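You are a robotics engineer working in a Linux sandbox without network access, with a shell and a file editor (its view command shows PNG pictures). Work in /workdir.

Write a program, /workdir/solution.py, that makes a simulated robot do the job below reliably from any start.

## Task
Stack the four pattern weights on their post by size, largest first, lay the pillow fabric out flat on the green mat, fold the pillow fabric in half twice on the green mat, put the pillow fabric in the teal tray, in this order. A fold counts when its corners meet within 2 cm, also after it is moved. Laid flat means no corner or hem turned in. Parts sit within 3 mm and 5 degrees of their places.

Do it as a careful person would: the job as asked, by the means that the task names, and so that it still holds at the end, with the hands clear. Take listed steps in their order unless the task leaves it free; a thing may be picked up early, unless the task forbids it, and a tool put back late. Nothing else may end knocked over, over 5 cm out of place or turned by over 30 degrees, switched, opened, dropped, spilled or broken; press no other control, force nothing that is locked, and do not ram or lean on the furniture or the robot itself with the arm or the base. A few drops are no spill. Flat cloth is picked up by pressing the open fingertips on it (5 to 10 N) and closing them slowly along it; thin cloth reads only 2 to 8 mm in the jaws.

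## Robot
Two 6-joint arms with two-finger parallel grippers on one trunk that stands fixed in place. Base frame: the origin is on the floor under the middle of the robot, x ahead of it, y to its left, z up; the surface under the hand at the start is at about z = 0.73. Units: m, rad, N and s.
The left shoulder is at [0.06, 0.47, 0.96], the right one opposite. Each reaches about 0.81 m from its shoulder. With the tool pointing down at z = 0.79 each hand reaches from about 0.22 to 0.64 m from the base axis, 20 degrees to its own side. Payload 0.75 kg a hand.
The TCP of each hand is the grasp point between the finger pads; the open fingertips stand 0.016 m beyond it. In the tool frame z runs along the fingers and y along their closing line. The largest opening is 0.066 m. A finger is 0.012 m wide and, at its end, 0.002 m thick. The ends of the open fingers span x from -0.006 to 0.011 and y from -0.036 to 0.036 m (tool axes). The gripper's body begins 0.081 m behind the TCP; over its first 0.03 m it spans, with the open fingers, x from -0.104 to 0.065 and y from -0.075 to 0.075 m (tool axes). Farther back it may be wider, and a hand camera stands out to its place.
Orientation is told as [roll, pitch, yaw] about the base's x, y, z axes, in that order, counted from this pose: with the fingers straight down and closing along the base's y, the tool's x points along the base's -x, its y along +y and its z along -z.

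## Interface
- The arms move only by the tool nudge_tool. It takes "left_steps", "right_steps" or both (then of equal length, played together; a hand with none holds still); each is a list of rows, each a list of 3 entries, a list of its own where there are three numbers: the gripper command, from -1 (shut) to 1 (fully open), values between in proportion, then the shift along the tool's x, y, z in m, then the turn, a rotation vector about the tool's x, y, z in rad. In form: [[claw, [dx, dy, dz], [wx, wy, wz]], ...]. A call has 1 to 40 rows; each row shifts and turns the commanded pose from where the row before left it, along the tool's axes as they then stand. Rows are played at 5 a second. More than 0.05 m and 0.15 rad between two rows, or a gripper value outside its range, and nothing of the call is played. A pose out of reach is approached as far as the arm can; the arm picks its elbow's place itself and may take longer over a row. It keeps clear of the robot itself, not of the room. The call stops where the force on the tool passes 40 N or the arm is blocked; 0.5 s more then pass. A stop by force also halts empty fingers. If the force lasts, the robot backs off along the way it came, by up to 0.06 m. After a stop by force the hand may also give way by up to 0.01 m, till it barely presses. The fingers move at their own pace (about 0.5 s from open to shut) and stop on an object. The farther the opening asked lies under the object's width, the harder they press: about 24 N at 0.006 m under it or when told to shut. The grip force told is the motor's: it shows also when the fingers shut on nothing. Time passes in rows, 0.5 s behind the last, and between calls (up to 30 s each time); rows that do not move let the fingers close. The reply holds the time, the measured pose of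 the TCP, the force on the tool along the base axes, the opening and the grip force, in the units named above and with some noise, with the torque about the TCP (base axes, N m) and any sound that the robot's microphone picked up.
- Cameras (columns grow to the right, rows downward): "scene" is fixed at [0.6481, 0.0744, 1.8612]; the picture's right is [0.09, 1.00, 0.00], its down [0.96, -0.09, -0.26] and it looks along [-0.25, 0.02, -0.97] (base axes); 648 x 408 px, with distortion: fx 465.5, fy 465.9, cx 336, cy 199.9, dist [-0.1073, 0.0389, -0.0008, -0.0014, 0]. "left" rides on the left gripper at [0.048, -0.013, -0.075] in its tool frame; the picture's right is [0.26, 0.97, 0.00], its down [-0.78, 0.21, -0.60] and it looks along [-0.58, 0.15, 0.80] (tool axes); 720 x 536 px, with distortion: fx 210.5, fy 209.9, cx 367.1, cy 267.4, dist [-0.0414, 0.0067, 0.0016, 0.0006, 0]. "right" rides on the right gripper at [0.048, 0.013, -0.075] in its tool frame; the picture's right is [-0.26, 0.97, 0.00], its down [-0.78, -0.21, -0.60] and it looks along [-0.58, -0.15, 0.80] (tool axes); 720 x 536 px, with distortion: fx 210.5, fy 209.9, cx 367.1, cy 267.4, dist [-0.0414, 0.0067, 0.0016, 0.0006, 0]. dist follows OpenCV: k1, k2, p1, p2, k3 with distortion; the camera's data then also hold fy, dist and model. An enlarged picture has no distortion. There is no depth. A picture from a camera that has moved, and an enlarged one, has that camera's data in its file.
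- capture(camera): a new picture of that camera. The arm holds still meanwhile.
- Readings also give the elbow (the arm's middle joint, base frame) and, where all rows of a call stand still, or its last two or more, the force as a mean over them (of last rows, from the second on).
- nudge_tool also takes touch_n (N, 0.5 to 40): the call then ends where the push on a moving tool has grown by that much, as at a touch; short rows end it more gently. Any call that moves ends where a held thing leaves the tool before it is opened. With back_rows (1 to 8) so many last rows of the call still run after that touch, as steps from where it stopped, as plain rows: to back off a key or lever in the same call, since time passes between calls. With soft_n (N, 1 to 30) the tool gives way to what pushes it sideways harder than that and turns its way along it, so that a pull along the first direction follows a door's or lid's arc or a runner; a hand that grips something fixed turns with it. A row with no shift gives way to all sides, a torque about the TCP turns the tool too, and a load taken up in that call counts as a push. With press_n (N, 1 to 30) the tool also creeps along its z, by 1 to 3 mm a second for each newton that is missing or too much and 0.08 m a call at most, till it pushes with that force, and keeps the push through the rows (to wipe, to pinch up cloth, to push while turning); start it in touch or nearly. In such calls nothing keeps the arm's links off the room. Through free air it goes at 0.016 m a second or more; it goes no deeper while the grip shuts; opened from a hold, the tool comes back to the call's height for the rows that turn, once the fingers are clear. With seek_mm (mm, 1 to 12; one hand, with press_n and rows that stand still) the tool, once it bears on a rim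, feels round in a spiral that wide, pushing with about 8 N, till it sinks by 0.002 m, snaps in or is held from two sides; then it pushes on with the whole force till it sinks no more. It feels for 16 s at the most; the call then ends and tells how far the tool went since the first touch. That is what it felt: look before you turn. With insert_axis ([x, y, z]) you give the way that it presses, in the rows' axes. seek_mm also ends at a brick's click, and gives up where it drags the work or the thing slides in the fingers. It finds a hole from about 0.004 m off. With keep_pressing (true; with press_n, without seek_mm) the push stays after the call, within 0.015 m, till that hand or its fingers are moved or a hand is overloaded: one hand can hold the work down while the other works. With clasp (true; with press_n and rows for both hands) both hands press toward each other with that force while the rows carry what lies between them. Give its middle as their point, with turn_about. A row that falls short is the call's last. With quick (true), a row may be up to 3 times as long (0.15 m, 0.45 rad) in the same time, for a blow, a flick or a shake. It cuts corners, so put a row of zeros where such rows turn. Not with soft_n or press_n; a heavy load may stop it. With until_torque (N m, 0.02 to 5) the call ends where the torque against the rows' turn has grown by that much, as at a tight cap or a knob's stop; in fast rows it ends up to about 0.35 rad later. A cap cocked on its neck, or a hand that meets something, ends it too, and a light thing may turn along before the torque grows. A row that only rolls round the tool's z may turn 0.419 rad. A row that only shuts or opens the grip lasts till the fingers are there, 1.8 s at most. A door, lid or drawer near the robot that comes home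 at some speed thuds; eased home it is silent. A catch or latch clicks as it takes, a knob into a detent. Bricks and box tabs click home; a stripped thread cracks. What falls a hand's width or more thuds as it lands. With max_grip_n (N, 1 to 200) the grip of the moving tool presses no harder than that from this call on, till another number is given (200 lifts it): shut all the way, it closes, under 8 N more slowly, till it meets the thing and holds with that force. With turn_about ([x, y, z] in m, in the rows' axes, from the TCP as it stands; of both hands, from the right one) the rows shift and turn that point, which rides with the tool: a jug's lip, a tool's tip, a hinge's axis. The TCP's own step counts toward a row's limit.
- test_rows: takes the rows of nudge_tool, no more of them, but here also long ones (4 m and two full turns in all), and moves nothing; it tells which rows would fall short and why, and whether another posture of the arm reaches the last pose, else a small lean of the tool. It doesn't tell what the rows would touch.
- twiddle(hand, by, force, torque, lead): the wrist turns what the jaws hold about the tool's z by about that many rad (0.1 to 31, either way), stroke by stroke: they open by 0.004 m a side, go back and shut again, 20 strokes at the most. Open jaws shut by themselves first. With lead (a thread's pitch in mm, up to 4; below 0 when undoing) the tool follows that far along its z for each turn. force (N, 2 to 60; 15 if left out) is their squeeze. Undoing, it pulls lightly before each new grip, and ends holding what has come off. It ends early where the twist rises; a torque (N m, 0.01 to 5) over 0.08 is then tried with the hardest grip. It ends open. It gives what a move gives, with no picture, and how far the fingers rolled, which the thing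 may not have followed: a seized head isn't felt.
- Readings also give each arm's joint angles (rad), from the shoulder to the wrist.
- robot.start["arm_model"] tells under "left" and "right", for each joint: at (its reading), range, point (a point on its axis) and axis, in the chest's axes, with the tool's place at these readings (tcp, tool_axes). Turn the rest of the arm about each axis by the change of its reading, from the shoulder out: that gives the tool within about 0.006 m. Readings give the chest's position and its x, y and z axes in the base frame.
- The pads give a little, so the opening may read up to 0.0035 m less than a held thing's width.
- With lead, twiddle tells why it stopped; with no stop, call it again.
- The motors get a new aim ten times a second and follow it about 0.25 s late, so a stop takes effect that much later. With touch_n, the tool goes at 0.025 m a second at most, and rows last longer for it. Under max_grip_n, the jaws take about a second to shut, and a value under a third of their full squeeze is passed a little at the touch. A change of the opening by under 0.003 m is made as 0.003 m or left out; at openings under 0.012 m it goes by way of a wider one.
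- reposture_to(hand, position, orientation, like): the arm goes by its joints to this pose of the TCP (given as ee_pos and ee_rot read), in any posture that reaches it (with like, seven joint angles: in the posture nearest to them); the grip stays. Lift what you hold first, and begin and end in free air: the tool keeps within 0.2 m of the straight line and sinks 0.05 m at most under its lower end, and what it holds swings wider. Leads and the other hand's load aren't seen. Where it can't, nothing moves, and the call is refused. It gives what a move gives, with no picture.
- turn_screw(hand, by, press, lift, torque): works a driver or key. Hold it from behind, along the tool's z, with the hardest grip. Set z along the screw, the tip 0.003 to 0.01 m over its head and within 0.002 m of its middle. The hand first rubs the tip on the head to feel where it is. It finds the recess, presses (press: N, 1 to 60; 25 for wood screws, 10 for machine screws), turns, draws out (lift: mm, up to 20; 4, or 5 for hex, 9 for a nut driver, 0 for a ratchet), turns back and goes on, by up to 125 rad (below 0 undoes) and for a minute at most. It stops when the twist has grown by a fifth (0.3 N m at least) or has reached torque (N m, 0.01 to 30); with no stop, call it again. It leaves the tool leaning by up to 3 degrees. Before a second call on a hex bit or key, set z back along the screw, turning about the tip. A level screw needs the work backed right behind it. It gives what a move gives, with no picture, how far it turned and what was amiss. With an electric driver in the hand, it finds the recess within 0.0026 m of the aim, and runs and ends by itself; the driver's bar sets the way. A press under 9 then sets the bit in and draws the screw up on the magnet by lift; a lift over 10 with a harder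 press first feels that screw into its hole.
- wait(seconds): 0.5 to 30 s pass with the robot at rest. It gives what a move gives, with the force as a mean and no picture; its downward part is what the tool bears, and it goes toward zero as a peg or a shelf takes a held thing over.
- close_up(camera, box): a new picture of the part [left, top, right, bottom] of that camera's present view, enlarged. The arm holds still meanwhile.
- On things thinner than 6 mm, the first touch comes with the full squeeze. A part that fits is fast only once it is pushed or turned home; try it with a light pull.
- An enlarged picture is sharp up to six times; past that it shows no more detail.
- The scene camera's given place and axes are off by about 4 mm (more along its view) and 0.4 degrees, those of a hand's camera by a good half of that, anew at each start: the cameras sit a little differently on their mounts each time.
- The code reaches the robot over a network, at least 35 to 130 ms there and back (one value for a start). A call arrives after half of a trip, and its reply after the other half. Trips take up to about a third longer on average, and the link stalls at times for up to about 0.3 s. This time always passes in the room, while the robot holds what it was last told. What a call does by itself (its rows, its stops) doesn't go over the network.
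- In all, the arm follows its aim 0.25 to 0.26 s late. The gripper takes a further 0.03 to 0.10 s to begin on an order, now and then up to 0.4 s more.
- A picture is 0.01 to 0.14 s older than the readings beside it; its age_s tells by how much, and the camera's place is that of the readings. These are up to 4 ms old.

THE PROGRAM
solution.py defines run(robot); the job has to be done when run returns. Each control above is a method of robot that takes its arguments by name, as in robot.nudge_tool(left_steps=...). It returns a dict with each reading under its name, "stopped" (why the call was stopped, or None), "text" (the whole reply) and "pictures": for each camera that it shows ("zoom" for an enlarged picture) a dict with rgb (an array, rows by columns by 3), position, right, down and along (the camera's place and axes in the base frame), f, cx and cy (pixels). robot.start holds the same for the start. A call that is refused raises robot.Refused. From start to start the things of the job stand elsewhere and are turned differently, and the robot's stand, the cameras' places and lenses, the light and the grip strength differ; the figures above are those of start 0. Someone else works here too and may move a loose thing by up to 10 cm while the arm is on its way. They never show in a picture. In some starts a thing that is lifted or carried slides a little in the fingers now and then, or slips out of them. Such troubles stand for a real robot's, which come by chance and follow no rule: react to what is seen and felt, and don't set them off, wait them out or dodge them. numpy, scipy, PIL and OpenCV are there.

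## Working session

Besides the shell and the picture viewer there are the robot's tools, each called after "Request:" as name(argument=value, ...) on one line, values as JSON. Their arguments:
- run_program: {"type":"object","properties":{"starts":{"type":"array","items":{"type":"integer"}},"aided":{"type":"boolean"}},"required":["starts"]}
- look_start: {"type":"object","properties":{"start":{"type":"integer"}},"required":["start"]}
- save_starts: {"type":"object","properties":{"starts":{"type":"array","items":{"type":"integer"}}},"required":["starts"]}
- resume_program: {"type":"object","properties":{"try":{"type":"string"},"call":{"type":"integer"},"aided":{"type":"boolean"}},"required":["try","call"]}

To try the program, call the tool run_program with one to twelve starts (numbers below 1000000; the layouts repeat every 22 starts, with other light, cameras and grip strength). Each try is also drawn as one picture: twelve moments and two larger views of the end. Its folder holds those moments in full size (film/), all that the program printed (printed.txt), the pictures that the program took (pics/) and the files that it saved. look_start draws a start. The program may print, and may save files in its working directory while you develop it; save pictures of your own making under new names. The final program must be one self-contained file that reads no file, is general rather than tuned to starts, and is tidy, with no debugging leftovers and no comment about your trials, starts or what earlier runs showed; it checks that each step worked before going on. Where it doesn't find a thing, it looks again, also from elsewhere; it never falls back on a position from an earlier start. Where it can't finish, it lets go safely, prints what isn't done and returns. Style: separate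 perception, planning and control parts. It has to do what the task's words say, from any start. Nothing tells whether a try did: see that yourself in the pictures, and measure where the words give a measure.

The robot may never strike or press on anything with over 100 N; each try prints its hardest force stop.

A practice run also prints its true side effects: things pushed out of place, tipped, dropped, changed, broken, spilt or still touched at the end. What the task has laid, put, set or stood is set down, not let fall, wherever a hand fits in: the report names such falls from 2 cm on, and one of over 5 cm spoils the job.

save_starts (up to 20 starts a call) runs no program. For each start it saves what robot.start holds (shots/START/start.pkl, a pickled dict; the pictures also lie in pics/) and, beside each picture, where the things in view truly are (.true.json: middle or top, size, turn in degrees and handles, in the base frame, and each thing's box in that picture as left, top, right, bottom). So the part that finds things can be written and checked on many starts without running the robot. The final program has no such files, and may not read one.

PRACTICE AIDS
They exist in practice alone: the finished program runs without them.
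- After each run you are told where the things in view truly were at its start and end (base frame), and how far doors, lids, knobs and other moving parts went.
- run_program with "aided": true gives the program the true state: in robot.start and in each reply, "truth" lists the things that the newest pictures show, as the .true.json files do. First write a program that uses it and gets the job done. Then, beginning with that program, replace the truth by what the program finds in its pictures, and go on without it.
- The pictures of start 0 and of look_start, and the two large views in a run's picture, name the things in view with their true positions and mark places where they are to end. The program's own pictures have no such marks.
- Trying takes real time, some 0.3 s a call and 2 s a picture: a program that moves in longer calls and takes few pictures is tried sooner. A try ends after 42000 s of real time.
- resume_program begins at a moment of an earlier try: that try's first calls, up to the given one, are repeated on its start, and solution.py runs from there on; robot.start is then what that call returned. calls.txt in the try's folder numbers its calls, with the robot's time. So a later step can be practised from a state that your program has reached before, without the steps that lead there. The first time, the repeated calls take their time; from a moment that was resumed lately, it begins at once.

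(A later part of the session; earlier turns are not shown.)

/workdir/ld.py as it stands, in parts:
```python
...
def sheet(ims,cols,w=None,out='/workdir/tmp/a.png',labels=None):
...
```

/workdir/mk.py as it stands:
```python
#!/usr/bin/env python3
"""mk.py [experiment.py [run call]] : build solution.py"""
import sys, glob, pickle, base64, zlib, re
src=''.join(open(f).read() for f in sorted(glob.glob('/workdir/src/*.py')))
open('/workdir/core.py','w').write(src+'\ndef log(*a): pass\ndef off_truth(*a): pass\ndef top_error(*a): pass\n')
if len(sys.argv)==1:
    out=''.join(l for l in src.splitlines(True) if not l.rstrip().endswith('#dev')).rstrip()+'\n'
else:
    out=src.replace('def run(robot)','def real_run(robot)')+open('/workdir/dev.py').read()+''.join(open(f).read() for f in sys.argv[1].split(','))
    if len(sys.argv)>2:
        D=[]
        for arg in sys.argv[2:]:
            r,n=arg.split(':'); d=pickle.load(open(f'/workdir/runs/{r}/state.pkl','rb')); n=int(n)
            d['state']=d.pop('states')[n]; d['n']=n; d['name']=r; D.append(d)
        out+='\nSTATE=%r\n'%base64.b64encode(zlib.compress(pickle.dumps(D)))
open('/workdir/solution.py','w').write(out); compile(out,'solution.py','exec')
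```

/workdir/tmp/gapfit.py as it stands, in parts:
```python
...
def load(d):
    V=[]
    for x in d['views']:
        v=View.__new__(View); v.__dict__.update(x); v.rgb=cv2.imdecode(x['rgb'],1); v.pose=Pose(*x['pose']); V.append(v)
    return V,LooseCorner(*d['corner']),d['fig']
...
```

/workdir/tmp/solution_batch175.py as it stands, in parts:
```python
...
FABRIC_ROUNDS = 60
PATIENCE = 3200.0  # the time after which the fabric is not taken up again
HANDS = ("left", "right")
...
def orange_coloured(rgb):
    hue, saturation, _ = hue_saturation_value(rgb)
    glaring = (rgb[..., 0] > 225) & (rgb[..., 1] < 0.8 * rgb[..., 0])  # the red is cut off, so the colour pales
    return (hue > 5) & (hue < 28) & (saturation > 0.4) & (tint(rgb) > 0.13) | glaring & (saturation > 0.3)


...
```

View /workdir/tmp/end175.png

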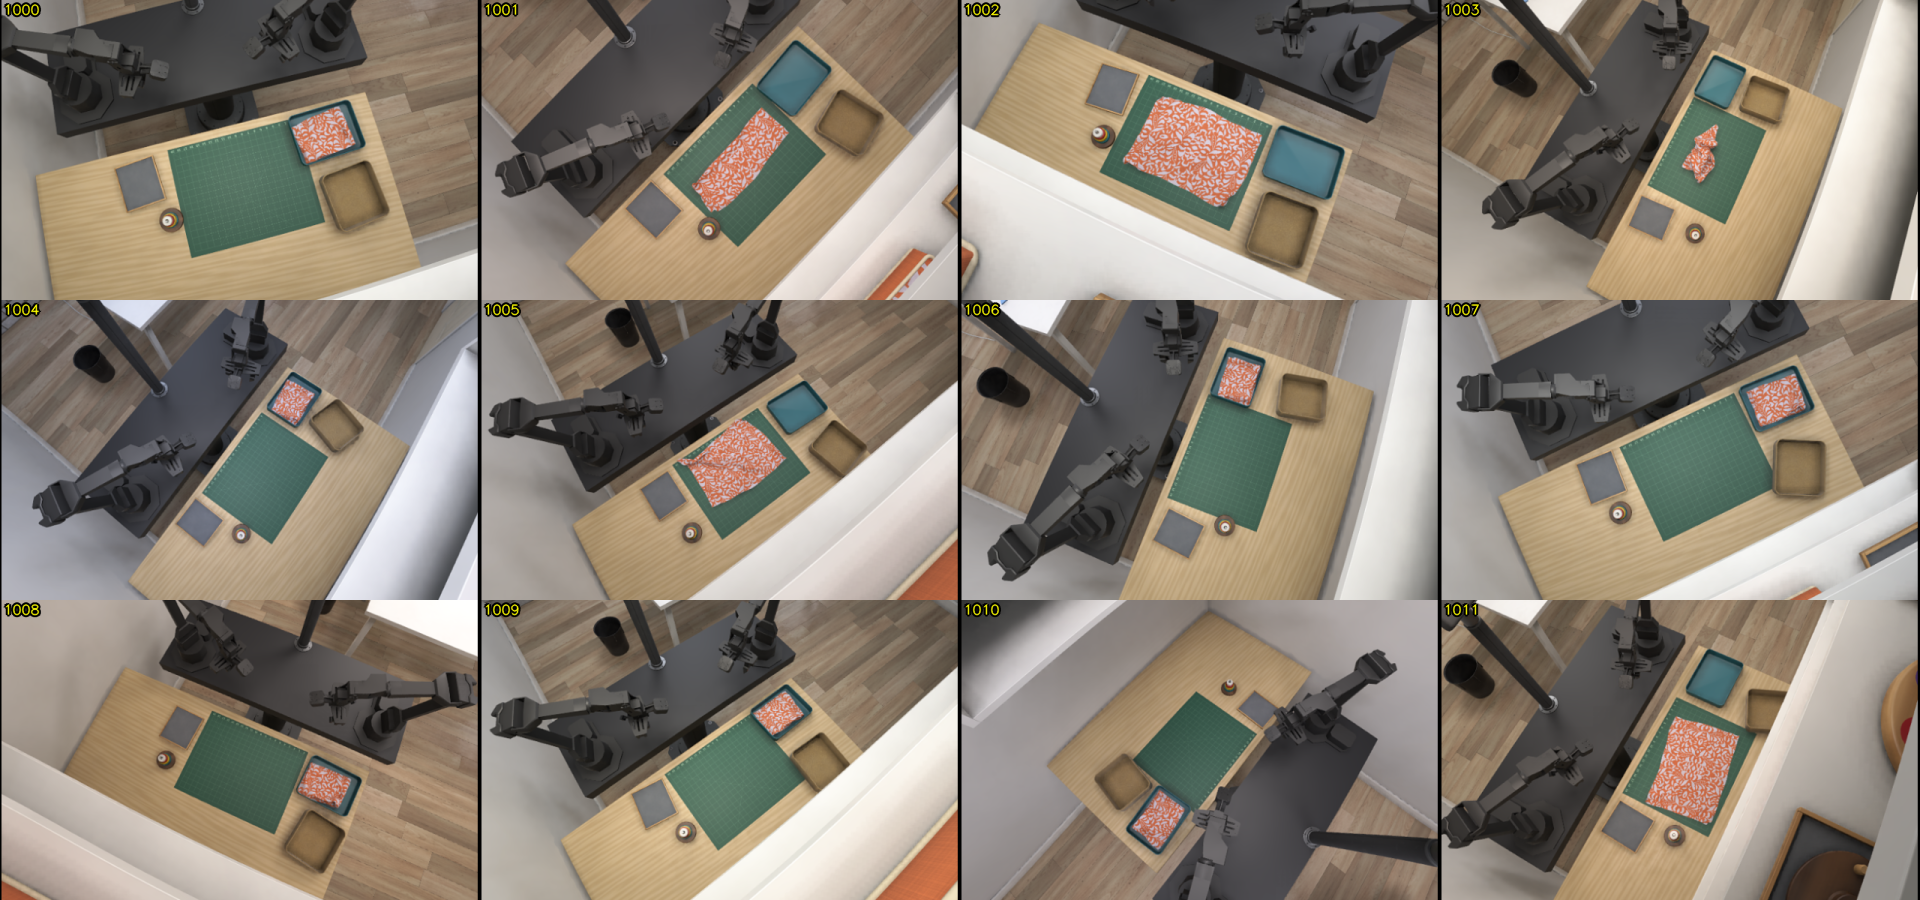

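```bash
cd /workdir; sed -i 's/^PATIENCE = 3200.0/PATIENCE = 7500.0/' src/00_head.py; ./mk.py; diff solution.py tmp/solution_batch175.py; python3 -c "import solution; print(callable(solution.run))"; grep -nE "open\(|pickle|truth|#dev|Spy" solution.py | head
timeout 60 python3 - <<'E'
from ld import *
ims=[];lab=[]
for s in (1000,1004,1006,1007,1008,1009,1010):
    L=[]
    for f in sorted(glob.glob(f'runs/175_start{s}/pics/*zoom*.json'),key=lambda f:int(os.path.basename(f).split('_')[0]))[-130:]:
        if 'true' in f: continue
        d=json.load(open(f))
        if d['position'][2]<1.5: continue
        im=np.array(Image.open(glob.glob(f[:-5]+'.[pj][np]g')[0]).convert('RGB'))
        L.append((orange_coloured(im).sum()/d['f']**2,f,im))
    m=max(a for a,_,_ in L); a,f,im=[x for x in L if x[0]>0.8*m][-1]
    ims.append(im); lab.append(f'{s} {os.path.basename(f)}')
sheet(ims,4,w=480,out='/workdir/tmp/flat175.png',labels=lab)
E
```

```text
22c22
< PATIENCE = 7500.0  # the time after which the fabric is not taken up again
---
> PATIENCE = 3200.0  # the time after which the fabric is not taken up again
True
```

View /workdir/tmp/flat175.png

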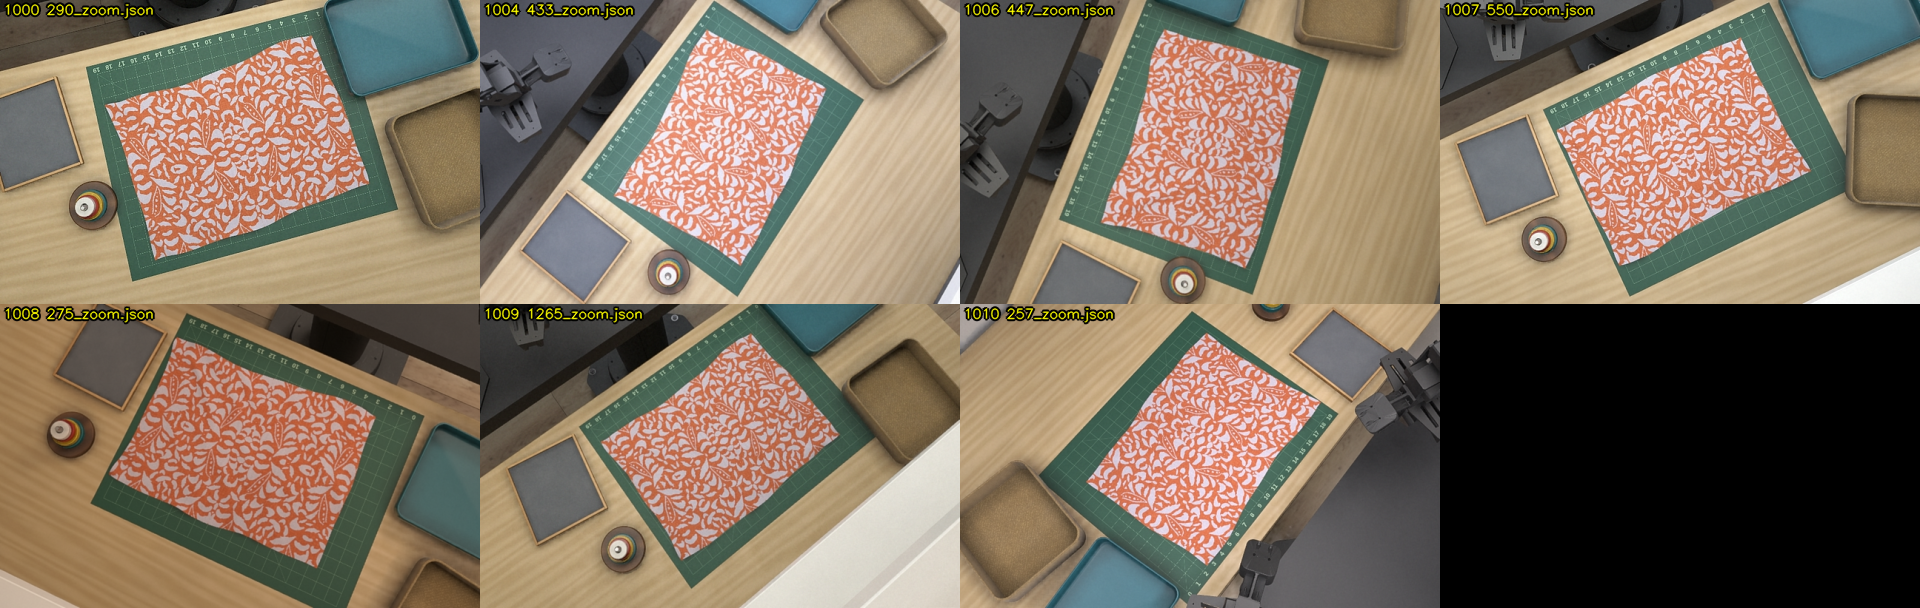

